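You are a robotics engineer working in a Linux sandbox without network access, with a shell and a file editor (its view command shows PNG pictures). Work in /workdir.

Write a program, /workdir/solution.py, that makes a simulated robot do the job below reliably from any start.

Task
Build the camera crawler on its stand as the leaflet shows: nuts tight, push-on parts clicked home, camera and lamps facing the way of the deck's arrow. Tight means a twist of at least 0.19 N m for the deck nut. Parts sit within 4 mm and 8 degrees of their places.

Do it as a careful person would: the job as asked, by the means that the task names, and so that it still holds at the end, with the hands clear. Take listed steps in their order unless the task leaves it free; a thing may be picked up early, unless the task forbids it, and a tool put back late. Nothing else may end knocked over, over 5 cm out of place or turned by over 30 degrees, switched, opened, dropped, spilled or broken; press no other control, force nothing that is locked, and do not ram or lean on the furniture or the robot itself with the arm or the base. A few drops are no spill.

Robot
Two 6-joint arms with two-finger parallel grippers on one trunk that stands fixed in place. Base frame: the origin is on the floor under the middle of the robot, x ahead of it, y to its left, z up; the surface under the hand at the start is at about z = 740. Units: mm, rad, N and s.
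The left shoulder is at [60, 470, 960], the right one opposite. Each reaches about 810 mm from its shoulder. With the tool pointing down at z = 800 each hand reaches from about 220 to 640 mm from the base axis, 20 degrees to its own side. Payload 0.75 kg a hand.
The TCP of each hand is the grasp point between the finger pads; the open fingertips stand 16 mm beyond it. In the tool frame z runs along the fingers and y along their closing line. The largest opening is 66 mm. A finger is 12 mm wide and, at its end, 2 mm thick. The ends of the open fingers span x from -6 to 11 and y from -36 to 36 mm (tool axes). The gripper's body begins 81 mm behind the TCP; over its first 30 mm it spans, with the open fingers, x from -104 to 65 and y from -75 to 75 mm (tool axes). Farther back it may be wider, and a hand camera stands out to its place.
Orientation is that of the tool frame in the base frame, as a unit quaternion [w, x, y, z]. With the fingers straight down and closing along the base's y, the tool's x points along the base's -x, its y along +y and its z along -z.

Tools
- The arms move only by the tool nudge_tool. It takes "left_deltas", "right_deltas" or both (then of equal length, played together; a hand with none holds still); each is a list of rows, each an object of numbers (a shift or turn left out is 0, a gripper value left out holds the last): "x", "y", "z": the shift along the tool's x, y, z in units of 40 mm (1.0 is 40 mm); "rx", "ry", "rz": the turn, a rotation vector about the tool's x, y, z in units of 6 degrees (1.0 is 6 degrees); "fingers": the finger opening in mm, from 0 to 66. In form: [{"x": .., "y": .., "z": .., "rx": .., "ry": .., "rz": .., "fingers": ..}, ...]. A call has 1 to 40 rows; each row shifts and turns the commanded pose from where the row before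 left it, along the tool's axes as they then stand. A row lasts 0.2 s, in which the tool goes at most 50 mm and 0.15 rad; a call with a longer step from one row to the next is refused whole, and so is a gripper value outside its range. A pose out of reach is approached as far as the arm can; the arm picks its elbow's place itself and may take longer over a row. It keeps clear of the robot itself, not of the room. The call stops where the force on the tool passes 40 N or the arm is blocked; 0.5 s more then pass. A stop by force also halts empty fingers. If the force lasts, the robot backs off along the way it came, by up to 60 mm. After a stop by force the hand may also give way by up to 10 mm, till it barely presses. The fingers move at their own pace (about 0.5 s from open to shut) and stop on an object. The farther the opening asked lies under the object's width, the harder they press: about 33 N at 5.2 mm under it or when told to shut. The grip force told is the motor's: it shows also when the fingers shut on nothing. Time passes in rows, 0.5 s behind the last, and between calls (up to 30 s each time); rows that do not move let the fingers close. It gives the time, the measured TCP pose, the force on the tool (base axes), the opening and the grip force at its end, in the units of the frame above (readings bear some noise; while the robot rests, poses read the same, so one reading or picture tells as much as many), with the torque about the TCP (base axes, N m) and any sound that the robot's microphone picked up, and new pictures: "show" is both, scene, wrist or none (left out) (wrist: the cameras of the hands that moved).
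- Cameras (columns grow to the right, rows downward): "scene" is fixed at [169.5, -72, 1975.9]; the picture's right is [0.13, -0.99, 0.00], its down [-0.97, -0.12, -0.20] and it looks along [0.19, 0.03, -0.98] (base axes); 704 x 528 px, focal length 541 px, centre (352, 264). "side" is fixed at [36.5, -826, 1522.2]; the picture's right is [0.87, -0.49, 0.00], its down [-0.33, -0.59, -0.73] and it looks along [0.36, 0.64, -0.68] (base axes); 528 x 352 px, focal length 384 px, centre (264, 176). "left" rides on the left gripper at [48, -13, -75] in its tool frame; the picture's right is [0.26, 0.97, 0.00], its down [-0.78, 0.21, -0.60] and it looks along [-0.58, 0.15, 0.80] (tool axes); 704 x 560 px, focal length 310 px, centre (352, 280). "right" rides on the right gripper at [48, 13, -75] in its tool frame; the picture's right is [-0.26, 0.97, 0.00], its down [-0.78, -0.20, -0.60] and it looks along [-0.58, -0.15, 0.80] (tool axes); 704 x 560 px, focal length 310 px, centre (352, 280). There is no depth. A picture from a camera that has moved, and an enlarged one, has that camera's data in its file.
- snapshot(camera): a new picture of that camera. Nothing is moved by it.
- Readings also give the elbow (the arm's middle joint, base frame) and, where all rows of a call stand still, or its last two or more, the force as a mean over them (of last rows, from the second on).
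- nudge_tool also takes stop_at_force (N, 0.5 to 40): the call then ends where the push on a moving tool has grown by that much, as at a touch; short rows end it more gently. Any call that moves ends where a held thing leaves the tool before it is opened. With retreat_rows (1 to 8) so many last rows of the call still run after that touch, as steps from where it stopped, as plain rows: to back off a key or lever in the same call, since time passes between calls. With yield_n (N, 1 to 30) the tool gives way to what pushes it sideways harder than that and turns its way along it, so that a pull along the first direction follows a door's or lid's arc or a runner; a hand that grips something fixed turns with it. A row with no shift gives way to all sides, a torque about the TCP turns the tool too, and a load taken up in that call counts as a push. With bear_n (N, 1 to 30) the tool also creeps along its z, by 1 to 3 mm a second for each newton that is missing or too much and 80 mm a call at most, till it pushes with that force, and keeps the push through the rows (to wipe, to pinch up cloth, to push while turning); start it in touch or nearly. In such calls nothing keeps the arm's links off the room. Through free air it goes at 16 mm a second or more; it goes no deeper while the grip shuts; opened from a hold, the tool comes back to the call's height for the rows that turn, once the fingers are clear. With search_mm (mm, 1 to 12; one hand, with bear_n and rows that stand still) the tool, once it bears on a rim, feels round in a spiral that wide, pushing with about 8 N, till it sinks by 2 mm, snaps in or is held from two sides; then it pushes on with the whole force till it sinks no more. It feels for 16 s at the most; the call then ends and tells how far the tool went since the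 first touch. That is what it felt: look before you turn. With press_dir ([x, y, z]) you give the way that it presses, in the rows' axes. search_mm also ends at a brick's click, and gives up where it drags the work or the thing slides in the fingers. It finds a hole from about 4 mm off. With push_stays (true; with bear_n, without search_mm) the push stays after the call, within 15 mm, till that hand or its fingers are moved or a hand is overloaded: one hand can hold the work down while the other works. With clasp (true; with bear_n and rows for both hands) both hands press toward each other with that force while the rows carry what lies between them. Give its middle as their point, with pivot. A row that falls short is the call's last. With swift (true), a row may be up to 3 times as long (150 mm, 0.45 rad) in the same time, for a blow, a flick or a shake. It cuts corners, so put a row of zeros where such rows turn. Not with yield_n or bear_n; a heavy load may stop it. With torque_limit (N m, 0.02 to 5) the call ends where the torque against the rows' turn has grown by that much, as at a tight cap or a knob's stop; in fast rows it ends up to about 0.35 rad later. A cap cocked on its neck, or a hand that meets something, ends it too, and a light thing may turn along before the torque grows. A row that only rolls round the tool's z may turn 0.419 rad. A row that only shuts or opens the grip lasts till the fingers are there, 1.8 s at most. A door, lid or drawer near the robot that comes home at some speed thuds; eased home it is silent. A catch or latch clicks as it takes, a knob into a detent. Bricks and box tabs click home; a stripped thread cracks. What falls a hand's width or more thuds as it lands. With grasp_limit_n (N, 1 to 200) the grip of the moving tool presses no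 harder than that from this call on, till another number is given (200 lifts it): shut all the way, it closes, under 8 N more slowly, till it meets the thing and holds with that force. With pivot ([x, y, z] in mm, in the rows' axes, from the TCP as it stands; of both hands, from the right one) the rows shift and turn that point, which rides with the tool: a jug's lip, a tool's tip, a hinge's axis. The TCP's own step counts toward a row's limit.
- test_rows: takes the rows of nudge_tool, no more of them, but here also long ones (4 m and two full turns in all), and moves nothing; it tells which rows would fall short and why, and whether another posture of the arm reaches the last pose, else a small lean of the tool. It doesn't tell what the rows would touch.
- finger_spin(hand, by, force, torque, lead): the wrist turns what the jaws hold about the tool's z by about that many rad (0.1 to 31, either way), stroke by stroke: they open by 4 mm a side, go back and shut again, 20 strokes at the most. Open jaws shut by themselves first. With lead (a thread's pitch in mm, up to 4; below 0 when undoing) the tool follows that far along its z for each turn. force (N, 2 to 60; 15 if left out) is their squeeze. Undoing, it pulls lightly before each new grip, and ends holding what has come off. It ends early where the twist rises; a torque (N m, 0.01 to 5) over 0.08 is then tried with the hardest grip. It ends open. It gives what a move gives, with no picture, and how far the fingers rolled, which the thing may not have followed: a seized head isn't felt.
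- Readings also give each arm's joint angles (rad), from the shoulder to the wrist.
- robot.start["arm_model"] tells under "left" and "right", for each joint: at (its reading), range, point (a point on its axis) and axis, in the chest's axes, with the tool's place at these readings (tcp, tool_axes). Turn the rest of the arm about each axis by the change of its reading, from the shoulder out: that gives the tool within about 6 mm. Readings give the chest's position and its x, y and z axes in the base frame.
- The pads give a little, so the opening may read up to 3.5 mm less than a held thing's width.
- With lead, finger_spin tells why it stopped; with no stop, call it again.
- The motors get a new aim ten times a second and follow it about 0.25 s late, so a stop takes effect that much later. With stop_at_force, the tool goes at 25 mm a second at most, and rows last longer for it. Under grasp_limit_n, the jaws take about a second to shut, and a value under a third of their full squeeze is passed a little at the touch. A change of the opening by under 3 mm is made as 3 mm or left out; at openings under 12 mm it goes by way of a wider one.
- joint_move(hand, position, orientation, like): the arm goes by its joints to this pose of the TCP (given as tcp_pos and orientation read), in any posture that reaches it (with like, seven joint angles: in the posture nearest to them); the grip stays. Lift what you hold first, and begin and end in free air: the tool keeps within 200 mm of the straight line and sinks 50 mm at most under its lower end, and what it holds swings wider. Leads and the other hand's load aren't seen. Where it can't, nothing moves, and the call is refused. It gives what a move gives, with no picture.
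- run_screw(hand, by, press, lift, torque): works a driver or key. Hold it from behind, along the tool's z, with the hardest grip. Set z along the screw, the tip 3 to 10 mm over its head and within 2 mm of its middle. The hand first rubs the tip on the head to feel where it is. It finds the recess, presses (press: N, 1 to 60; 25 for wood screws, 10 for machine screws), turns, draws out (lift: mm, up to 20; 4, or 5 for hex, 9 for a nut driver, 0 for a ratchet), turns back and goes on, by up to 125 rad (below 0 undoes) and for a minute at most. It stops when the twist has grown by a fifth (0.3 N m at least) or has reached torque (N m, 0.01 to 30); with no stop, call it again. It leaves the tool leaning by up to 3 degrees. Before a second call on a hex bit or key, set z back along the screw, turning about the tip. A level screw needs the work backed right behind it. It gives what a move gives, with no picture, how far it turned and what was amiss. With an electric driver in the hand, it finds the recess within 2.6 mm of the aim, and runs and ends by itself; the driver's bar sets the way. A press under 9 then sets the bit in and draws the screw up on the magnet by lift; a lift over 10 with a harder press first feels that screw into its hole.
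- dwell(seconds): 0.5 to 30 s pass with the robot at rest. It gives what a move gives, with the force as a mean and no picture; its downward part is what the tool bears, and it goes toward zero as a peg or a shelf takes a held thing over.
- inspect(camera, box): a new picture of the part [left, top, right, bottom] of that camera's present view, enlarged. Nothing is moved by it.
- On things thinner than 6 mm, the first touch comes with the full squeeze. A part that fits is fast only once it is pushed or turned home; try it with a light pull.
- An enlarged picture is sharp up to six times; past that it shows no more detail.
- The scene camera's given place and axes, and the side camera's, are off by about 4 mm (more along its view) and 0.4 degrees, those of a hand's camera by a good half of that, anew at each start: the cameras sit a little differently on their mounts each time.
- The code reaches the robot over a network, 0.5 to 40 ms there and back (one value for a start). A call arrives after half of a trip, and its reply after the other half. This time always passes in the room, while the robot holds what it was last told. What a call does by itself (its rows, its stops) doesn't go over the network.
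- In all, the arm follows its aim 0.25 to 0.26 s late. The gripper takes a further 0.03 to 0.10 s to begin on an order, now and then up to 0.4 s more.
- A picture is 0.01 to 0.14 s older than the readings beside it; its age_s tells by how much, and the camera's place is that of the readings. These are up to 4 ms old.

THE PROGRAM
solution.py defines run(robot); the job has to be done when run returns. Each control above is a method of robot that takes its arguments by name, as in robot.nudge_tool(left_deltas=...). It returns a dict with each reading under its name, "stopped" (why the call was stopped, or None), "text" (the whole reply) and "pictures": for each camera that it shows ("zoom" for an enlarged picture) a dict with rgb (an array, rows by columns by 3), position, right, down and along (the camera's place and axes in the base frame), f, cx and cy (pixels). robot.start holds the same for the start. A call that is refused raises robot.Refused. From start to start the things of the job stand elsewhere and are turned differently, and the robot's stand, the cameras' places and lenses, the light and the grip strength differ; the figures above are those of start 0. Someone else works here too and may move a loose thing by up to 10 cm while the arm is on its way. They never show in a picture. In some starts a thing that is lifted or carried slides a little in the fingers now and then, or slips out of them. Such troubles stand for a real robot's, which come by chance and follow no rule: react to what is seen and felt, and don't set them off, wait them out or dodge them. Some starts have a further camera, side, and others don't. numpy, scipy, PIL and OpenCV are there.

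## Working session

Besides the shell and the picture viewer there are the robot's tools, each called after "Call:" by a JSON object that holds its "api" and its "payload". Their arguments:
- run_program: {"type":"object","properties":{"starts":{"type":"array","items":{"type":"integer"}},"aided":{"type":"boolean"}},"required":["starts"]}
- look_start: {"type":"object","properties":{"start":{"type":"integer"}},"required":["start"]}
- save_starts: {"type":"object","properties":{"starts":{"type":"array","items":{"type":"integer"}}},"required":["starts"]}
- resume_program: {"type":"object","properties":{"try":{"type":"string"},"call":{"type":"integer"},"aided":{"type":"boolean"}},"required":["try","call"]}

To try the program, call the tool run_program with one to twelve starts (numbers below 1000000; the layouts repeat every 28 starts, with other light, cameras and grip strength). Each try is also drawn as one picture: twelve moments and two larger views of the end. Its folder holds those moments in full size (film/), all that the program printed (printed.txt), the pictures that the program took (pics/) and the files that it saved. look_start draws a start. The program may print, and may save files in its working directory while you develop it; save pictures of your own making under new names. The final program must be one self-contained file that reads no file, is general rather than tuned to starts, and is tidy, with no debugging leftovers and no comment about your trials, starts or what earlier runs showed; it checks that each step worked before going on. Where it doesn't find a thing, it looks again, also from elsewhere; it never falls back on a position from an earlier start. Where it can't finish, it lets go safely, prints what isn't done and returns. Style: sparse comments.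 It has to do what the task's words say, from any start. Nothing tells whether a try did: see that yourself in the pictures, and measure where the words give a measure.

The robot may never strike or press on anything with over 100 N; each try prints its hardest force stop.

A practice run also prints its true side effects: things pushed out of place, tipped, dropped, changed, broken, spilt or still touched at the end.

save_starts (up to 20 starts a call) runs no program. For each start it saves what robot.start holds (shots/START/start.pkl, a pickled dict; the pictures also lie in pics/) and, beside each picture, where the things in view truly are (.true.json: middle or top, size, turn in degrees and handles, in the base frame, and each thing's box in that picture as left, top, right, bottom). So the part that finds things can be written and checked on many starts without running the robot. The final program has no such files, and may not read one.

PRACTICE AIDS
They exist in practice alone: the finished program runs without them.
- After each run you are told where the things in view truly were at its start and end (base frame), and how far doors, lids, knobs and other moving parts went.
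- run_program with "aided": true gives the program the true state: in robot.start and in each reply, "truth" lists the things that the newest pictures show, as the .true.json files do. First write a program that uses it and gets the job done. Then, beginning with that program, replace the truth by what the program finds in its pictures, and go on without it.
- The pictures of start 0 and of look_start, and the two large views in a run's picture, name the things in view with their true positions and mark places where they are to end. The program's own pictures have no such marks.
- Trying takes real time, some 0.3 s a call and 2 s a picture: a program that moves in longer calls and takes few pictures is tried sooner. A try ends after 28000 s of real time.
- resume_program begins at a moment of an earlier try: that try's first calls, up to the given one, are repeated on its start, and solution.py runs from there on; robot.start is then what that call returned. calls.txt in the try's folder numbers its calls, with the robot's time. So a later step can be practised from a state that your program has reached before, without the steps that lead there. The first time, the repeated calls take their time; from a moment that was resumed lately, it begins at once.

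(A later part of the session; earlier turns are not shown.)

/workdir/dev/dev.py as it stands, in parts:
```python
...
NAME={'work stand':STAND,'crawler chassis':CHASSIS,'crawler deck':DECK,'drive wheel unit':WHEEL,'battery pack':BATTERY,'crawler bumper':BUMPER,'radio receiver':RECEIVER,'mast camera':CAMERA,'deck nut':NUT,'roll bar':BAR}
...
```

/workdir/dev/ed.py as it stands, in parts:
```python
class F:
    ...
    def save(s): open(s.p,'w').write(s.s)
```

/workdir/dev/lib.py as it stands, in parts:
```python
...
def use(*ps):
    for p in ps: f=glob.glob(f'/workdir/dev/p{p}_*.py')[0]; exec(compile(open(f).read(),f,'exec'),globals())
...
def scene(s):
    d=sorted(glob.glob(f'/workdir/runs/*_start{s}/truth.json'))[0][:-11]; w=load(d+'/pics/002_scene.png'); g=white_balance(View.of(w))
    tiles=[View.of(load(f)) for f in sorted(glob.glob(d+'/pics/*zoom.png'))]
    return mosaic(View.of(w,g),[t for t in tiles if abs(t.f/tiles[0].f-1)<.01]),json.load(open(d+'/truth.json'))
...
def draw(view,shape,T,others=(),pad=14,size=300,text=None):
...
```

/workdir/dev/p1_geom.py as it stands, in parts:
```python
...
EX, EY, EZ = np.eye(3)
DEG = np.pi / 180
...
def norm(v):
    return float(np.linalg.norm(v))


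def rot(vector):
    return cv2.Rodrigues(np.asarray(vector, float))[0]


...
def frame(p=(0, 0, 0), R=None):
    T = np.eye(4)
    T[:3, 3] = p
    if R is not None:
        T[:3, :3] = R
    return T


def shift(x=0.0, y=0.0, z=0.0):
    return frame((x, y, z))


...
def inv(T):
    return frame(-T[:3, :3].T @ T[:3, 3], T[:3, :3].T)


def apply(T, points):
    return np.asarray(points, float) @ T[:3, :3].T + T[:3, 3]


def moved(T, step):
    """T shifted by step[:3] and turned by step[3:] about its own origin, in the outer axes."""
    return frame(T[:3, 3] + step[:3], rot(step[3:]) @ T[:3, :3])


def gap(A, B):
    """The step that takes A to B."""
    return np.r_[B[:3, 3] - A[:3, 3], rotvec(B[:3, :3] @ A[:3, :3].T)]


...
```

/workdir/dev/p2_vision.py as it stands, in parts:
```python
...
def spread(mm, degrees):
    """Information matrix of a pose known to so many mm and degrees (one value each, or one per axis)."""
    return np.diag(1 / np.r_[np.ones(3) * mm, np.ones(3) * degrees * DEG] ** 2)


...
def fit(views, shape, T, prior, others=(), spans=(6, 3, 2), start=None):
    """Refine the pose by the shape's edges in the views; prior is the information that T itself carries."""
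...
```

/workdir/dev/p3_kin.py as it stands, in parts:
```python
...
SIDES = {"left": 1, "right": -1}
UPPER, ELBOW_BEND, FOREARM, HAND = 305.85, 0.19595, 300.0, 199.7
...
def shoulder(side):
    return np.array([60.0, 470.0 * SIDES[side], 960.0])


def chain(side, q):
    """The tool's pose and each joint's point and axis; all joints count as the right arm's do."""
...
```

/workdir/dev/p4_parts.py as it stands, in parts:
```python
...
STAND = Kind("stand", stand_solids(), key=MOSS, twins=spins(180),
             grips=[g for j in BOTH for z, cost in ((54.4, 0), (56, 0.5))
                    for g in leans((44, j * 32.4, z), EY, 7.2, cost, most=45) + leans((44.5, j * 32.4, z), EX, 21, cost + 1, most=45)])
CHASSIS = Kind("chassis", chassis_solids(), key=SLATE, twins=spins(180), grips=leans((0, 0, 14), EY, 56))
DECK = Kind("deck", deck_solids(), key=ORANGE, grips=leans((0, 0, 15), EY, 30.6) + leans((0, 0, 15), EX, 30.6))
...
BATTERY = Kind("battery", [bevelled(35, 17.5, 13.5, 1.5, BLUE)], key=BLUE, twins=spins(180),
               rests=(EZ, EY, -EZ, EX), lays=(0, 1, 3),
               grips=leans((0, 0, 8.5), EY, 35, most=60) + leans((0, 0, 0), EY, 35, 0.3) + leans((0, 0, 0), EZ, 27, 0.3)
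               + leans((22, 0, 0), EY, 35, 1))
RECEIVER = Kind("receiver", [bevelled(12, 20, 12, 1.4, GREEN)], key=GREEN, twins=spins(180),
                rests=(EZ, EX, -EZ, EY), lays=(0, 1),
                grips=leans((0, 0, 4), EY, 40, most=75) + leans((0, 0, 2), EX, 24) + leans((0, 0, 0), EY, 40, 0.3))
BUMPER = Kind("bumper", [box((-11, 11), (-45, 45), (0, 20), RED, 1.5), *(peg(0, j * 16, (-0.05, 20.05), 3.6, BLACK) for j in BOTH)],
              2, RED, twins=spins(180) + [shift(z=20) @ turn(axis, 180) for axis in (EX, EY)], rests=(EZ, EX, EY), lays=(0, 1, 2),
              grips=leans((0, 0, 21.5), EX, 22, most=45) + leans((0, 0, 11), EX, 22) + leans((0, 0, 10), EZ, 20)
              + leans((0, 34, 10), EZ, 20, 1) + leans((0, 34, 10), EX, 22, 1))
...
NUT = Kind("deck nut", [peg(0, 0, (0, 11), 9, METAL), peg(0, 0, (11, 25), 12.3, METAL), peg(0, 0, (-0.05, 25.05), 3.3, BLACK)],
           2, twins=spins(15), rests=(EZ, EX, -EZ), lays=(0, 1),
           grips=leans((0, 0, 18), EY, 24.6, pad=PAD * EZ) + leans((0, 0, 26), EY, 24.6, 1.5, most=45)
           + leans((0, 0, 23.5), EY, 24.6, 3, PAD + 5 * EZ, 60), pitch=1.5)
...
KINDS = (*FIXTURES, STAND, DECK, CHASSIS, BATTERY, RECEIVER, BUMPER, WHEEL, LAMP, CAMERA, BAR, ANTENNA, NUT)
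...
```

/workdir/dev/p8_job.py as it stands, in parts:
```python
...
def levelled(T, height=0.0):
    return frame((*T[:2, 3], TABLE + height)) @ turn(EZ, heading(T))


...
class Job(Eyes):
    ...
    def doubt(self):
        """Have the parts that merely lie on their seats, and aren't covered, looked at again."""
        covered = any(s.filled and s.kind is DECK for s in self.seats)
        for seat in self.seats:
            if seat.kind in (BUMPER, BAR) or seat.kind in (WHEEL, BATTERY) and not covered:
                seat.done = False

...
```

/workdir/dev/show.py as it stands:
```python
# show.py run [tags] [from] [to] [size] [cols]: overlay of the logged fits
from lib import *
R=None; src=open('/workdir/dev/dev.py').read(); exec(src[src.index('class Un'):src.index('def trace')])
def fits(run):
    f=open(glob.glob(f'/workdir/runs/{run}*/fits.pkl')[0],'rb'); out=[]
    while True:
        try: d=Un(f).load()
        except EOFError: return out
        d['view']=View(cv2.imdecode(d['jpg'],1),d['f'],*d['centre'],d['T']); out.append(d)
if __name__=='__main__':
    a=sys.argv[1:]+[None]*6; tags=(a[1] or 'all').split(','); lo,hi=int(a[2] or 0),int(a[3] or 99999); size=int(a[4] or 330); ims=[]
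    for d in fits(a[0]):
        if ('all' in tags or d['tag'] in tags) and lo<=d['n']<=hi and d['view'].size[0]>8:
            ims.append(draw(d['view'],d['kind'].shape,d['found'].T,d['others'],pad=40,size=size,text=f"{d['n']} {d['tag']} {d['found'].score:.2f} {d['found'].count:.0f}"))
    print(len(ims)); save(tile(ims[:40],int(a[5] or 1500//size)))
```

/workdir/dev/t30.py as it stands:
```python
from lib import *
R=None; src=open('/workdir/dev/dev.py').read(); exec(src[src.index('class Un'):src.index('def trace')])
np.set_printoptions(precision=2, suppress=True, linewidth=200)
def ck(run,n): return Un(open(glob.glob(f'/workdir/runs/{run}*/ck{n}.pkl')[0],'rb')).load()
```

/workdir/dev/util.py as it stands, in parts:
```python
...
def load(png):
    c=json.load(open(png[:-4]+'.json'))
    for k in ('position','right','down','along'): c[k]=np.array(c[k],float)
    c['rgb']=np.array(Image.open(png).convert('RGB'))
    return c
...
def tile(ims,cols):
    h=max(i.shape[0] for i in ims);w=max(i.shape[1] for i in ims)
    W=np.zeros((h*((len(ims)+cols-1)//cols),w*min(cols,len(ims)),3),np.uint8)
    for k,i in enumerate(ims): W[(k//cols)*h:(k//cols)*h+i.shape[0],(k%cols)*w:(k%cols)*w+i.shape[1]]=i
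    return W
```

Call:
{"api": "run_program", "payload": {"starts": [1008,1009,1010,1013], "aided": true}}

```text
start 1008: the program ran to its end; ended at 459 s after 138 calls; force stops 0; side effects: none; picture: runs/038_start1008/film.png
truly, at the start (base frame, mm): work stand middle [512.0, -15.0, 768.0], turned -118.0 degrees; crawler chassis middle [437.0, 473.0, 776.0], turned 159.0 degrees; drive wheel unit middle [479.0, -251.0, 787.0], turned -90.0 degrees; drive wheel unit middle [479.0, -339.0, 787.0], turned -90.0 degrees; drive wheel unit middle [361.0, -71.0, 768.0], turned -97.0 degrees; drive wheel unit middle [652.0, -465.0, 769.0], turned -70.0 degrees; battery pack middle [492.0, 161.0, 760.0], turned 112.0 degrees; crawler bumper middle [296.0, -490.0, 757.0], turned -171.0 degrees; crawler bumper middle [404.0, -541.0, 750.0], turned 56.0 degrees; crawler deck middle [541.0, 292.0, 766.0], turned 2.0 degrees; roll bar middle [467.0, -413.0, 799.0], turned 0.0 degrees; roll bar middle [467.0, -459.0, 799.0], turned 0.0 degrees; radio receiver middle [313.0, 339.0, 761.0], turned 156.0 degrees; mast camera middle [479.0, -162.0, 760.0], turned 3.0 degrees; deck nut middle [317.0, -166.0, 752.0], turned 86.0 degrees; deck nut middle [695.0, -302.0, 752.0], turned -116.0 degrees
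truly, at the end (base frame, mm): work stand middle [512.0, -15.0, 768.0], turned -118.0 degrees; crawler chassis middle [437.0, 473.0, 776.0], turned 159.0 degrees; drive wheel unit middle [479.0, -251.0, 787.0], turned -90.0 degrees; drive wheel unit middle [479.0, -339.0, 787.0], turned -90.0 degrees; drive wheel unit middle [361.0, -71.0, 768.0], turned -97.0 degrees; drive wheel unit middle [652.0, -465.0, 769.0], turned -70.0 degrees; battery pack middle [492.0, 161.0, 760.0], turned 112.0 degrees; crawler bumper middle [296.0, -490.0, 757.0], turned -171.0 degrees; crawler bumper middle [404.0, -541.0, 750.0], turned 56.0 degrees; crawler deck middle [541.0, 292.0, 766.0], turned 2.0 degrees; roll bar middle [467.0, -413.0, 799.0], turned 0.0 degrees; roll bar middle [467.0, -459.0, 799.0], turned 0.0 degrees; radio receiver middle [313.0, 339.0, 761.0], turned 156.0 degrees; mast camera middle [479.0, -162.0, 760.0], turned 3.0 degrees; deck nut middle [317.0, -166.0, 752.0], turned 86.0 degrees; deck nut middle [695.0, -302.0, 752.0], turned -116.0 degrees
rss 347 done 0 calls 138 real 239 cpu 59 filled 0

start 1009: the program ran to its end; ended at 469 s after 144 calls; force stops 0; side effects: none; picture: runs/038_start1009/film.png
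truly, at the start (base frame, mm): work stand middle [453.0, 37.0, 768.0], turned -178.0 degrees; crawler chassis middle [398.0, 450.0, 779.0], turned -162.0 degrees; drive wheel unit middle [581.0, -318.0, 787.0], turned -23.0 degrees; drive wheel unit middle [479.0, -289.0, 787.0], turned -90.0 degrees; drive wheel unit middle [569.0, -201.0, 787.0], turned -90.0 degrees; drive wheel unit middle [425.0, -494.0, 768.0], turned 2.0 degrees; battery pack middle [376.0, 254.0, 762.0], turned -86.0 degrees; crawler bumper middle [295.0, -328.0, 759.0], turned 173.0 degrees; crawler bumper middle [520.0, -510.0, 750.0], turned 147.0 degrees; crawler deck middle [506.0, 239.0, 765.0], turned 122.0 degrees; roll bar middle [467.0, -363.0, 799.0], turned 0.0 degrees; roll bar middle [467.0, -409.0, 799.0], turned 0.0 degrees; radio receiver middle [316.0, 310.0, 761.0], turned 84.0 degrees; mast camera middle [624.0, -434.0, 769.0], turned -50.0 degrees; deck nut middle [546.0, -73.0, 752.0], turned 67.0 degrees; deck nut middle [359.0, -110.0, 752.0], turned -58.0 degrees
truly, at the end (base frame, mm): work stand middle [453.0, 37.0, 768.0], turned -178.0 degrees; crawler chassis middle [398.0, 450.0, 779.0], turned -162.0 degrees; drive wheel unit middle [581.0, -318.0, 787.0], turned -23.0 degrees; drive wheel unit middle [479.0, -289.0, 787.0], turned -90.0 degrees; drive wheel unit middle [569.0, -201.0, 787.0], turned -90.0 degrees; drive wheel unit middle [425.0, -494.0, 768.0], turned 2.0 degrees; battery pack middle [376.0, 254.0, 762.0], turned -86.0 degrees; crawler bumper middle [295.0, -328.0, 759.0], turned 173.0 degrees; crawler bumper middle [520.0, -510.0, 750.0], turned 147.0 degrees; crawler deck middle [506.0, 239.0, 765.0], turned 122.0 degrees; roll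 bar middle [467.0, -363.0, 799.0], turned 0.0 degrees; roll bar middle [467.0, -409.0, 799.0], turned 0.0 degrees; radio receiver middle [316.0, 310.0, 761.0], turned 84.0 degrees; mast camera middle [624.0, -434.0, 769.0], turned -50.0 degrees; deck nut middle [546.0, -73.0, 752.0], turned 67.0 degrees; deck nut middle [359.0, -110.0, 752.0], turned -58.0 degrees
rss 323 done 0 calls 144 real 245 cpu 62 filled 0

start 1010: the program ran to its end; ended at 406 s after 123 calls; force stops 0; side effects: none; picture: runs/038_start1010/film.png
truly, at the start (base frame, mm): work stand middle [579.0, 162.0, 768.0], turned 95.0 degrees; crawler chassis middle [483.0, 593.0, 778.0], turned -91.0 degrees; drive wheel unit middle [498.0, -45.0, 772.0], turned 140.0 degrees; drive wheel unit middle [529.0, -189.0, 787.0], turned -90.0 degrees; drive wheel unit middle [619.0, -101.0, 787.0], turned -90.0 degrees; drive wheel unit middle [619.0, -189.0, 787.0], turned -90.0 degrees; battery pack middle [417.0, 373.0, 762.0], turned -91.0 degrees; crawler bumper middle [371.0, -222.0, 759.0], turned -54.0 degrees; crawler bumper middle [337.0, -391.0, 750.0], turned -173.0 degrees; crawler deck middle [554.0, 371.0, 769.0], turned -1.0 degrees; roll bar middle [517.0, -263.0, 799.0], turned 0.0 degrees; roll bar middle [517.0, -309.0, 799.0], turned 0.0 degrees; radio receiver middle [363.0, 18.0, 752.0], turned 15.0 degrees; mast camera middle [681.0, -369.0, 760.0], turned -32.0 degrees; deck nut middle [419.0, -310.0, 761.0], turned -21.0 degrees; deck nut middle [431.0, -417.0, 752.0], turned -81.0 degrees
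truly, at the end (base frame, mm): work stand middle [579.0, 162.0, 768.0], turned 95.0 degrees; crawler chassis middle [483.0, 593.0, 778.0], turned -91.0 degrees; drive wheel unit middle [498.0, -45.0, 772.0], turned 140.0 degrees; drive wheel unit middle [529.0, -189.0, 787.0], turned -90.0 degrees; drive wheel unit middle [619.0, -101.0, 787.0], turned -90.0 degrees; drive wheel unit middle [619.0, -189.0, 787.0], turned -90.0 degrees; battery pack middle [417.0, 373.0, 762.0], turned -91.0 degrees; crawler bumper middle [371.0, -222.0, 759.0], turned -54.0 degrees; crawler bumper middle [337.0, -391.0, 750.0], turned -173.0 degrees; crawler deck middle [554.0, 371.0, 769.0], turned -1.0 degrees; roll bar middle [517.0, -263.0, 799.0], turned 0.0 degrees; roll bar middle [517.0, -309.0, 799.0], turned 0.0 degrees; radio receiver middle [363.0, 18.0, 752.0], turned 15.0 degrees; mast camera middle [681.0, -369.0, 760.0], turned -32.0 degrees; deck nut middle [419.0, -310.0, 761.0], turned -21.0 degrees; deck nut middle [431.0, -417.0, 752.0], turned -81.0 degrees
rss 400 done 0 calls 123 real 218 cpu 57 filled 0

start 1013: the program ran to its end; ended at 488 s after 140 calls; force stops 0; side effects: none; picture: runs/038_start1013/film.png
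truly, at the start (base frame, mm): work stand middle [520.0, 20.0, 768.0], turned -90.0 degrees; crawler chassis middle [462.0, 469.0, 776.0], turned -1.0 degrees; drive wheel unit middle [515.0, -137.0, 768.0], turned 93.0 degrees; drive wheel unit middle [529.0, -289.0, 787.0], turned -90.0 degrees; drive wheel unit middle [623.0, -40.0, 768.0], turned 7.0 degrees; drive wheel unit middle [619.0, -289.0, 787.0], turned -90.0 degrees; battery pack middle [426.0, 244.0, 762.0], turned -91.0 degrees; crawler bumper middle [304.0, -408.0, 750.0], turned 173.0 degrees; crawler bumper middle [413.0, -530.0, 750.0], turned 79.0 degrees; crawler deck middle [563.0, 241.0, 769.0], turned -1.0 degrees; roll bar middle [517.0, -363.0, 799.0], turned 0.0 degrees; roll bar middle [517.0, -409.0, 799.0], turned 0.0 degrees; radio receiver middle [305.0, 410.0, 752.0], turned -174.0 degrees; mast camera middle [674.0, -404.0, 760.0], turned 110.0 degrees; deck nut middle [418.0, -15.0, 752.0], turned -63.0 degrees; deck nut middle [409.0, 45.0, 752.0], turned -128.0 degrees
truly, at the end (base frame, mm): work stand middle [520.0, 20.0, 768.0], turned -90.0 degrees; crawler chassis middle [462.0, 469.0, 776.0], turned -1.0 degrees; drive wheel unit middle [515.0, -137.0, 768.0], turned 93.0 degrees; drive wheel unit middle [529.0, -289.0, 787.0], turned -90.0 degrees; drive wheel unit middle [623.0, -40.0, 768.0], turned 7.0 degrees; drive wheel unit middle [619.0, -289.0, 787.0], turned -90.0 degrees; battery pack middle [426.0, 244.0, 762.0], turned -91.0 degrees; crawler bumper middle [304.0, -408.0, 750.0], turned 173.0 degrees; crawler bumper middle [413.0, -530.0, 750.0], turned 79.0 degrees; crawler deck middle [563.0, 241.0, 769.0], turned -1.0 degrees; roll bar middle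 [517.0, -363.0, 799.0], turned 0.0 degrees; roll bar middle [517.0, -409.0, 799.0], turned 0.0 degrees; radio receiver middle [305.0, 410.0, 752.0], turned -174.0 degrees; mast camera middle [674.0, -404.0, 760.0], turned 110.0 degrees; deck nut middle [418.0, -15.0, 752.0], turned -63.0 degrees; deck nut middle [409.0, 45.0, 752.0], turned -128.0 degrees
rss 391 done 0 calls 140 real 242 cpu 59 filled 0
```

```bash
cd /workdir/dev; cat > t41.py <<'E'
from t30 import *
import sys
TR={1008:0,1009:1,1010:2,1013:5}
def truth(L):
    t=json.load(open(glob.glob(f'/workdir/shots/{L}/pics/*scene.true.json')[0])); t=t['things'] if isinstance(t,dict) else t
    return [(NAME[x['name']],np.array(x.get('centre',x.get('middle')),float)) for x in t if x['name'] in NAME]
def fk(side,q,p):
    sh=shoulder(side); q=q+p['off']
    if p['flex'].any():
        T,pts,ax=chain(side,q); # gravity torques, unit masses
        cs=[((pts[1]+pts[2])/2,0.8,1),((pts[2]+pts[3])/2,0.8,2),(apply(T,[0,0,-110]),0.9,5)]
        tau=np.array([sum(m*np.cross(c-pts[j],-EZ)@ax[j] for c,m,l in cs if l>=j) for j in range(6)])
        q=q+p['flex']*tau/np.array([1,600,300,100,100,30])
    L=p['len']; a=p['axis']
    R1=rot(EZ*q[0])@rot(EX*a[0]); e=R1@rot(EY*(q[1]+ELBOW_BEND))[:,2]*(UPPER+L[0])+R1[:,1]*L[3]
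    R3=R1@rot(EY*q[1])@rot(EZ*a[1]+EX*a[2])@rot(EY*q[2]); w=e+R3[:,2]*(FOREARM+L[1])
    R5=R3@rot(EZ*q[3])@rot(EX*a[3])@rot(EY*q[4])@rot(EX*a[4])
    T=frame(w+R5[:,2]*(HAND+L[2]),R5@rot(EZ*q[5]))
    return frame(sh+p['base'],rot(np.r_[p['tilt'],0]))@T
SZ=dict(off=[.03]*6,mount=[.3]*3+[.3*DEG]*3,tilt=[.01]*2,base=[4]*3,flex=[0,.02,.02,.02,.02,.02],len=[2]*4,axis=[.005]*5)
def solve(start,use,show=False):
    D=pickle.load(open(f'/workdir/runs/038_start{start}/cal.pkl','rb')); out=D['out']; tr=truth(TR[start])
    ids=sorted({o['thing'] for o in out}); th={i:(KINDS[D['things'][i][0]],D['things'][i][1]) for i in ids}
    for o in out:
        back=np.kron(np.eye(2),o['eye'][:3,:3].T); doubt=np.linalg.inv(o['info'])+np.linalg.inv(spread(0.4,0.15))
        o['W']=np.linalg.cholesky(np.linalg.inv(back@doubt@back.T)).T
    keys=[k for k in SZ if k in use]; n=sum(len(SZ[k]) for k in keys)
    def unpack(x):
        P={}
        for j,s in enumerate(SIDES):
            p={k:np.zeros(len(SZ[k])) for k in SZ}; i=j*n
            for k in keys: p[k]=x[i:i+len(SZ[k])]*SZ[k]; i+=len(SZ[k])
            p['M']=moved(shift(z=10),p['mount'])@shift(z=-10)@D['arms'][s][1]; P[s]=p
        return P,{i:moved(th[i][1],v*[20,20,10,.2,.2,.2]) for i,v in zip(ids,x[2*n:].reshape(-1,6))}
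    def res(x):
        P,poses=unpack(x); r=[o['W']@gap(o['seen'],inv(fk(o['side'],o['joints'],P[o['side']])@P[o['side']]['M'])@poses[o['thing']]) for o in out]
        e=[]
        for i,T in poses.items():
            k=th[i][0]; lo=apply(T,k.shape.skin); c=apply(T,k.shape.middle)
            t=min([p for kk,p in tr if kk is k],key=lambda p:norm(p-c))
            e.append((c-t)/np.array([1.2,1.2,0.8])*(k in (STAND,BATTERY,RECEIVER,BUMPER,NUT)))
        return np.r_[np.ravel(r),np.ravel(e),x]
    x0=np.zeros(2*n+6*len(ids))
    for j,s in enumerate(SIDES): x0[j*n:j*n+6]=D['arms'][s][0]/.03
    R=least_squares(res,x0,loss='soft_l1',f_scale=1.5,max_nfev=12,ftol=1e-3); P,poses=unpack(R.x)
    r=R.fun[:6*len(out)].reshape(-1,6); e=R.fun[6*len(out):6*len(out)+3*len(ids)]
    print(start,use[2:],len(out),'cost %.0f'%R.cost,'rms',np.sqrt((np.minimum(r**2,9)).mean(0)).round(2),'truth rms %.2f'%np.sqrt((e**2).mean()))
    if show:
        for s in SIDES: print('   ',s,{k:(P[s][k]*(1 if k in('base','len') else 1e3)).round(1).tolist() for k in keys if k!='mount'})
for st in map(int,sys.argv[1:]):
    for extra in ([],['tilt'],['flex'],['tilt','base'],['tilt','base','flex'],['tilt','base','flex','len','axis']):
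        solve(st,['off','mount']+extra,len(extra)>1)
E
timeout 560 python3 t41.py 1008 1010 > /tmp/a1.txt 2>&1 & timeout 560 python3 t41.py 1009 1013 > /tmp/a2.txt 2>&1; wait; cat /tmp/a1.txt /tmp/a2.txt
```

```text
1008 [] 41 cost 325 rms [1.38 1.39 1.82 1.29 1.05 0.87] truth rms 2.68
1008 ['tilt'] 41 cost 312 rms [1.41 1.52 1.84 1.29 1.04 0.87] truth rms 1.61
1008 ['flex'] 41 cost 293 rms [1.07 1.34 1.82 1.38 1.15 0.91] truth rms 2.25
1008 ['tilt', 'base'] 41 cost 178 rms [0.75 1.04 1.27 1.12 1.   0.68] truth rms 0.52
    left {'off': [-12.8, 15.9, -3.3, 52.1, 0.8, -43.2], 'tilt': [1.7, -11.9], 'base': [0.6, -3.0, 0.2]}
    right {'off': [30.5, 8.3, 5.0, -103.0, -0.2, -30.7], 'tilt': [-7.0, -7.6], 'base': [2.9, 4.8, 0.1]}
1008 ['tilt', 'base', 'flex'] 41 cost 176 rms [0.77 1.01 1.33 1.1  0.99 0.67] truth rms 0.47
    left {'off': [-13.1, 12.7, -1.6, 52.1, 0.2, -42.8], 'tilt': [1.8, -11.1], 'base': [0.9, -3.0, -0.1], 'flex': [0.0, 1.3, -0.6, -1.4, -2.9, -0.0]}
    right {'off': [30.6, 4.0, 6.6, -102.9, -0.3, -30.6], 'tilt': [-6.9, -7.6], 'base': [3.0, 4.7, -0.4], 'flex': [-0.0, 1.6, -0.1, 1.4, -0.7, 0.0]}
1008 ['tilt', 'base', 'flex', 'len', 'axis'] 41 cost 194 rms [1.02 1.09 1.28 1.12 1.   0.67] truth rms 0.99
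    left {'off': [-13.3, 8.2, -0.1, 51.5, 0.7, -41.3], 'tilt': [1.1, -5.0], 'base': [0.4, -2.6, 0.6], 'flex': [-0.0, 2.7, -1.3, -2.4, -2.3, -0.0], 'len': [0.1, 0.1, 0.0, -0.1], 'axis': [0.7, 0.7, -0.6, -0.5, -0.3]}
    right {'off': [30.4, 8.9, 4.2, -102.6, -0.1, -31.5], 'tilt': [-4.7, -5.6], 'base': [1.7, 3.5, 1.2], 'flex': [0.0, 1.9, -0.2, 1.3, -0.7, 0.0], 'len': [0.8, 0.6, 0.2, 0.1], 'axis': [-0.4, 0.4, 0.2, 0.2, 0.2]}
1010 [] 32 cost 108 rms [0.64 0.73 1.38 0.97 0.88 0.9 ] truth rms 0.87
1010 ['tilt'] 32 cost 105 rms [0.72 0.65 1.36 0.97 0.85 0.9 ] truth rms 0.86
1010 ['flex'] 32 cost 99 rms [0.55 0.59 1.28 0.96 0.85 0.91] truth rms 0.80
1010 ['tilt', 'base'] 32 cost 78 rms [0.52 0.53 1.15 0.87 0.82 0.83] truth rms 0.23
    left {'off': [-8.0, 1.4, 4.8, 30.0, -7.5, -40.3], 'tilt': [4.5, -2.6], 'base': [-0.8, -1.4, 1.1]}
    right {'off': [20.1, 8.8, -6.0, -64.8, -22.5, -16.9], 'tilt': [-4.5, -5.6], 'base': [-5.6, 2.9, -0.3]}
1010 ['tilt', 'base', 'flex'] 32 cost 71 rms [0.36 0.36 1.13 0.85 0.79 0.82] truth rms 0.23
    left {'off': [-8.1, -5.6, 10.1, 30.1, -6.8, -40.4], 'tilt': [7.5, 0.1], 'base': [-0.6, -1.6, 0.6], 'flex': [0.0, 1.7, -4.1, -8.8, -1.6, 0.0]}
    right {'off': [20.1, 13.5, -5.4, -64.8, -21.2, -15.8], 'tilt': [-2.9, -10.3], 'base': [-6.0, 3.0, -0.2], 'flex': [0.0, -0.4, -1.9, 9.7, 6.6, 0.0]}
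1010 ['tilt', 'base', 'flex', 'len', 'axis'] 32 cost 69 rms [0.35 0.36 1.1  0.85 0.78 0.8 ] truth rms 0.25
    left {'off': [-7.7, -3.9, 9.7, 29.3, -6.4, -39.9], 'tilt': [8.8, 1.1], 'base': [-0.4, -1.4, 0.1], 'flex': [0.0, 0.1, -4.5, -9.1, -2.7, 0.0], 'len': [0.5, -0.4, -0.3, 0.0], 'axis': [0.4, -1.1, -0.3, -0.1, -0.6]}
    right {'off': [19.8, 17.6, -7.2, -61.1, -22.0, -18.4], 'tilt': [-1.3, -11.8], 'base': [-6.6, 2.9, 0.6], 'flex': [-0.0, -0.6, -1.3, 11.2, 7.3, -0.0], 'len': [-0.0, 0.1, 0.5, -0.7], 'axis': [-0.8, 1.2, 0.3, 0.7, 1.9]}
1009 [] 44 cost 222 rms [1.13 1.02 1.33 1.01 0.97 0.85] truth rms 2.12
1009 ['tilt'] 44 cost 204 rms [1.04 0.91 1.34 1.03 1.02 0.86] truth rms 1.59
1009 ['flex'] 44 cost 215 rms [1.05 0.98 1.41 1.01 0.99 0.84] truth rms 1.84
1009 ['tilt', 'base'] 44 cost 151 rms [1.03 0.59 1.09 0.98 0.84 0.81] truth rms 0.25
    left {'off': [-8.4, -5.4, 11.0, 31.1, 30.3, -20.9], 'tilt': [3.6, -1.1], 'base': [8.2, -2.4, 1.1]}
    right {'off': [29.0, 2.2, -6.5, -82.6, -12.0, -17.1], 'tilt': [-4.3, 0.7], 'base': [-3.5, 1.3, -0.3]}
1009 ['tilt', 'base', 'flex'] 44 cost 158 rms [1.01 0.65 1.1  1.   0.84 0.81] truth rms 0.79
    left {'off': [-1.8, 1.6, 6.3, 31.1, 29.9, -21.3], 'tilt': [0.9, -3.1], 'base': [3.6, -3.6, 0.8], 'flex': [-0.0, -1.9, 1.7, 2.7, -1.2, -0.0]}
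    right {'off': [34.6, 6.0, -8.1, -82.5, -11.8, -18.6], 'tilt': [-3.2, -0.1], 'base': [-1.7, -0.2, 0.3], 'flex': [0.0, -0.7, 0.7, 4.2, 0.5, -0.0]}
1009 ['tilt', 'base', 'flex', 'len', 'axis'] 44 cost 144 rms [0.93 0.56 1.06 0.95 0.83 0.8 ] truth rms 0.20
    left {'off': [-4.2, -3.5, 8.3, 32.1, 30.6, -20.5], 'tilt': [-0.2, -4.1], 'base': [7.1, -3.0, 1.2], 'flex': [0.0, 0.7, 3.2, 3.5, -0.3, 0.0], 'len': [-0.6, 1.1, -0.6, -0.6], 'axis': [-0.7, -1.6, 1.8, -0.1, 0.8]}
    right {'off': [28.8, 6.4, -8.5, -84.7, -12.6, -15.6], 'tilt': [-1.9, -1.3], 'base': [-3.5, 1.9, 0.1], 'flex': [-0.0, -0.2, 1.1, 5.6, 1.0, 0.0], 'len': [-0.3, -0.5, 0.1, 0.3], 'axis': [0.2, -1.0, -1.6, -0.7, -1.3]}
1013 [] 39 cost 125 rms [0.85 0.78 1.02 1.05 0.68 0.34] truth rms 2.34
1013 ['tilt'] 39 cost 119 rms [0.77 0.79 1.03 1.07 0.68 0.34] truth rms 2.17
1013 ['flex'] 39 cost 111 rms [0.7  0.78 0.97 1.03 0.67 0.38] truth rms 2.12
1013 ['tilt', 'base'] 39 cost 74 rms [0.57 0.52 0.96 1.02 0.65 0.34] truth rms 0.41
    left {'off': [-8.3, -2.3, 0.3, 29.7, 0.4, -1.3], 'tilt': [3.5, 1.2], 'base': [-1.7, -2.1, 0.1]}
    right {'off': [5.5, -9.9, 4.8, -11.9, -47.8, 45.7], 'tilt': [-1.2, 6.8], 'base': [-8.7, 0.3, 0.9]}
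1013 ['tilt', 'base', 'flex'] 39 cost 68 rms [0.48 0.46 0.93 1.   0.66 0.29] truth rms 0.39
    left {'off': [-8.6, 1.4, -1.5, 29.7, 0.2, -0.9], 'tilt': [1.1, 1.7], 'base': [-1.5, -1.9, 0.4], 'flex': [0.0, -1.0, 0.8, 1.6, -0.2, 0.0]}
    right {'off': [5.3, -7.0, 1.4, -11.5, -48.7, 46.4], 'tilt': [2.7, 4.1], 'base': [-8.4, 0.5, 1.3], 'flex': [0.0, -0.0, 4.7, 12.3, 3.1, -0.0]}
1013 ['tilt', 'base', 'flex', 'len', 'axis'] 39 cost 62 rms [0.34 0.36 0.89 0.99 0.64 0.27] truth rms 0.31
    left {'off': [-8.8, 1.8, -1.7, 29.4, -0.1, -2.3], 'tilt': [1.5, -2.8], 'base': [-1.9, -2.3, -0.2], 'flex': [-0.0, -0.8, 1.4, 2.1, -0.0, 0.0], 'len': [-0.2, 0.1, 0.1, 1.0], 'axis': [1.2, -1.4, -0.3, 0.8, 0.2]}
    right {'off': [8.0, 1.4, -3.8, -10.8, -47.0, 46.6], 'tilt': [4.0, 0.5], 'base': [-9.4, -0.0, -0.0], 'flex': [-0.0, -2.2, 5.2, 11.0, 2.2, -0.0], 'len': [0.6, 0.5, -0.9, -0.9], 'axis': [-2.0, -1.7, 1.7, 0.4, -0.8]}
```

```bash
cd /workdir/dev; cat > t42.py <<'E'
from t30 import *
from show import fits
import sys
for run in sys.argv[1:]:
    rows=[]
    for d in fits(run):
        if d['tag']=='base' and d['view'].size[0]>8 and d['found'].count>60:
            v,k=d['view'],d['kind']; T=d['found'].T
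            L=levelled(T,{STAND:0,CHASSIS:46,DECK:89.8}[k])
            f=fit([v],k.shape,L,spread((4,4,3),(.3,.3,2)),d['others'],(6,4,3,2))
            rows.append(f"{d['n']}{k.name[0]} {d['found'].score:.2f}>{f.score:.2f} z{T[2,3]-L[2,3]:+.1f}>{f.T[2,3]-L[2,3]:+.1f} xy{norm(gap(T,f.T)[:2]):.1f}")
    print(run); print(' | '.join(rows[::2]))
E
python3 t42.py 037_start1008 037_start1009 > /tmp/a1.txt & python3 t42.py 037_start1013 037_start1011 > /tmp/a2.txt; wait; cat /tmp/a1.txt /tmp/a2.txt; grep -h RELERR /workdir/runs/037_start1009/log.txt | cut -c1-110
```

```text
037_start1008
194s 0.32>0.33 z+0.1>+1.6 xy0.7 | 231c 0.70>0.77 z+0.4>+1.2 xy0.6 | 251c 0.76>0.78 z+0.2>+0.8 xy0.6 | 292c 0.76>0.79 z+0.8>+1.2 xy0.1 | 423c 0.80>0.82 z+0.7>+1.1 xy0.3 | 567c 0.80>0.83 z+0.8>+1.3 xy0.4 | 588c 0.65>0.66 z+0.6>+1.0 xy0.1 | 607c 0.71>0.73 z+0.8>+1.3 xy0.3 | 657c 0.76>0.77 z+0.8>+1.1 xy0.1 | 691c 0.55>0.54 z+0.2>+0.5 xy0.2 | 709c 0.61>0.65 z+0.9>+1.4 xy0.2 | 735c 0.70>0.69 z+0.3>+0.7 xy0.1 | 768c 0.72>0.72 z+0.9>+1.2 xy0.3 | 787c 0.53>0.41 z+0.1>+3.6 xy0.6 | 848d 0.51>0.43 z+0.3>+0.5 xy0.0 | 864d 0.40>0.38 z+0.7>+1.2 xy0.3 | 1037d 0.48>0.53 z+0.4>+1.4 xy1.6 | 1157d 0.47>0.50 z+1.1>+1.7 xy0.2 | 1192d 0.34>0.35 z+0.2>+1.6 xy1.6 | 1198d 0.41>0.41 z+0.4>+1.0 xy0.7 | 1297d 0.37>0.38 z+0.2>+1.5 xy0.2 | 1303d 0.39>0.40 z+0.1>+1.4 xy0.5 | 1348d 0.49>0.48 z+0.1>+1.5 xy0.7 | 1470d 0.31>0.32 z+0.4>+1.0 xy0.4 | 1578d 0.32>0.33 z+0.5>+1.0 xy0.5
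037_start1009
159s 0.30>0.27 z+0.0>+0.5 xy0.2 | 193s 0.49>0.47 z-0.1>-0.7 xy0.3 | 218c 0.80>0.81 z-0.2>-0.3 xy0.0 | 249c 0.79>0.78 z-0.3>-0.3 xy0.0 | 269c 0.75>0.74 z-0.1>-0.1 xy0.0 | 294c 0.72>0.72 z+0.1>+0.1 xy0.0 | 327c 0.81>0.81 z-0.2>-0.5 xy0.2 | 348c 0.74>0.72 z-0.2>-0.5 xy0.3 | 368c 0.49>0.48 z-0.2>-0.7 xy0.1 | 390c 0.62>0.61 z+0.2>+0.2 xy0.1 | 414c 0.73>0.72 z-0.1>-0.1 xy0.0 | 442c 0.62>0.64 z-0.2>-0.2 xy0.1 | 465c 0.63>0.61 z-0.4>-0.8 xy0.3 | 495c 0.69>0.70 z+0.0>-0.0 xy0.1 | 513c 0.56>0.47 z+0.1>+0.4 xy0.3 | 536d 0.63>0.57 z-0.1>-0.2 xy0.0 | 642d 0.51>0.47 z+0.2>+0.5 xy0.2 | 659d 0.53>0.49 z+0.0>+0.1 xy0.0 | 778d 0.47>0.38 z+0.1>+0.3 xy0.3 | 815d 0.35>0.32 z-0.1>-0.3 xy0.1 | 823d 0.25>0.21 z-0.0>-0.1 xy0.0 | 863d 0.43>0.39 z+0.2>+0.3 xy0.2 | 931d 0.49>0.41 z-0.0>-0.2 xy0.1 | 964d 0.61>0.51 z-0.1>-0.2 xy0.1 | 999d 0.30>0.21 z+0.1>+0.1 xy0.1 | 1049d 0.48>0.45 z-0.1>-0.1 xy0.1 | 1055d 0.47>0.38 z+0.0>-0.1 xy0.1 | 1077d 0.57>0.45 z-0.3>-0.6 xy0.0 | 1095d 0.59>0.58 z-0.2>-0.4 xy0.2 | 1104d 0.58>0.51 z+0.2>+0.4 xy0.1 | 1110d 0.55>0.51 z+0.1>+0.3 xy0.1
037_start1013
390s 0.46>0.45 z-0.1>-0.6 xy0.5 | 429s 0.51>0.49 z-0.1>-0.4 xy0.2 | 451c 0.75>0.74 z-0.2>-0.3 xy0.0 | 482c 0.69>0.69 z+0.1>+0.1 xy0.0 | 502c 0.65>0.66 z-0.5>-0.7 xy0.2 | 521c 0.25>0.27 z+0.1>+1.5 xy1.3 | 542c 0.27>0.30 z+0.2>+1.3 xy0.8 | 548c 0.47>0.48 z+0.1>+0.9 xy0.2 | 567c 0.27>0.30 z+0.2>+1.7 xy0.8 | 589c 0.24>0.28 z+0.2>+2.1 xy1.5 | 595c 0.45>0.44 z+0.0>-0.0 xy0.0 | 616c 0.22>0.25 z+0.1>+2.4 xy2.0 | 637c 0.21>0.24 z+0.2>+1.8 xy1.0 | 643c 0.38>0.40 z+0.1>+1.5 xy1.2 | 664c 0.27>0.29 z+0.3>+1.2 xy1.0 | 685c 0.25>0.25 z+0.0>-0.1 xy0.3 | 691c 0.38>0.40 z-0.0>+1.9 xy1.4 | 712c 0.27>0.30 z+0.2>+1.3 xy1.2 | 733c 0.23>0.24 z-0.1>-0.5 xy0.2 | 739c 0.37>0.40 z+0.1>+1.8 xy1.2
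037_start1011
228s 0.45>0.45 z-0.3>-0.9 xy0.3 | 265s 0.52>0.53 z+0.0>-0.1 xy0.1 | 312c 0.81>0.81 z+0.1>+0.2 xy0.0 | 344c 0.79>0.79 z-0.4>-0.5 xy0.1 | 362c 0.78>0.78 z-0.3>-0.5 xy0.2 | 380c 0.70>0.70 z-0.3>-0.6 xy0.1 | 406c 0.81>0.80 z-0.0>+0.0 xy0.1 | 465c 0.73>0.77 z-0.5>-1.2 xy0.6 | 482c 0.78>0.77 z-0.2>-0.3 xy0.1 | 505c 0.65>0.64 z-0.3>-0.5 xy0.0 | 535c 0.68>0.67 z-0.1>-0.4 xy0.0 | 554c 0.65>0.63 z-0.1>-0.2 xy0.0 | 598c 0.74>0.70 z-0.2>-0.5 xy0.2 | 710c 0.70>0.70 z+0.2>+0.2 xy0.0 | 718c 0.72>0.72 z-0.1>-0.4 xy0.2 | 726c 0.78>0.77 z+0.2>+0.2 xy0.0 | 735c 0.60>0.58 z-0.5>-0.8 xy0.3 | 825c 0.51>0.37 z-0.0>-0.1 xy0.1 | 850d 0.49>0.46 z+0.0>+0.0 xy0.0 | 1015d 0.45>0.40 z+0.3>+0.5 xy0.2 | 1113d 0.44>0.40 z+0.4>+0.6 xy0.2
[165] RELERR chassis [ 1.4 -0.8 -0.2] tool [1.4 0.6 0.6] base [ 2.4 -3.9 -0. ]
[181] RELERR chassis [ 0.8 -0.2  0.2] tool [0.8 0.1 0.1] base [ 2.3 -4.3 -0.1]
[218] RELERR wheel unit [0.3 1.2 0.8] tool [-1.3 -0.1 -0.8] base [ 1.6 -3.8 -0.4]
[255] RELERR wheel unit [-1.  -2.9  2.9] tool [ 3.   0.6 -2.9] base [ 1.8 -3.2 -0.2]
[294] RELERR wheel unit [-0.1 -0.3  2.7] tool [ 0.3  0.  -2.7] base [ 2.  -3.6 -0.8]
[333] RELERR wheel unit [-1.1 -1.3  1.3] tool [ 1.   0.9 -1.6] base [ 2.1 -3.7 -0.3]
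[374] RELERR battery [0.7 0.5 0.5] tool [ 0.8 -0.6 -0.4] base [ 2.2 -5.  -0.5]
[414] RELERR bumper [-0.2  1.4  2.2] tool [-1.2  0.4 -2.3] base [ 1.5 -3.4 -0.6]
[465] RELERR bumper [ 0.1 -1.8  2.1] tool [ 1.8 -0.3 -2. ] base [ 1.7 -3.2 -0.3]
[499] RELERR deck [0.6 0.7 0.6] tool [ 0.5  0.5 -0.8] base [ 2.3 -4.3 -0.7]
[536] RELERR deck nut [-0.6  0.6 -0.1] tool [-0.3  0.8  0.1] base [ 1.7 -3.7  0.3]
[646] RELERR deck nut [-0.8 -0.8  0.6] tool [ 0.7 -0.5 -1.1] base [ 1.  -3.6 -0. ]
[778] RELERR receiver [-2.3  0.1  0.4] tool [ 1.4 -0.2 -1.9] base [ 2.5 -4.4  0.1]
[823] RELERR mast camera [ 0.4 -0.7  0.9] tool [ 0.5  0.5 -1. ] base [ 1.8 -2.8  0.3]
[1036] RELERR roll bar [-1.3  0.6  1.7] tool [ 1.4  0.4 -1.7] base [ 1.5 -3.   0.3]
[1077] RELERR roll bar [-0.   0.1  1. ] tool [ 0.1  0.1 -1. ] base [ 1.8 -3.2  0.5]
```

```bash
cd /workdir/dev; python3 - <<'E'
from show import *
ims=[]
for run,ns in (('037_start1008',(1192,1297,1470)),('037_start1009',(815,823,999))):
    for d in fits(run):
        if d['tag']=='base' and d['n'] in ns: ims.append(draw(d['view'],d['kind'].shape,d['found'].T,d['others'],pad=20,size=500,text=f"{d['n']} {d['found'].score:.2f} {d['found'].count:.0f}"))
save(tile(ims,3))
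E
```

```text
(no output)
```

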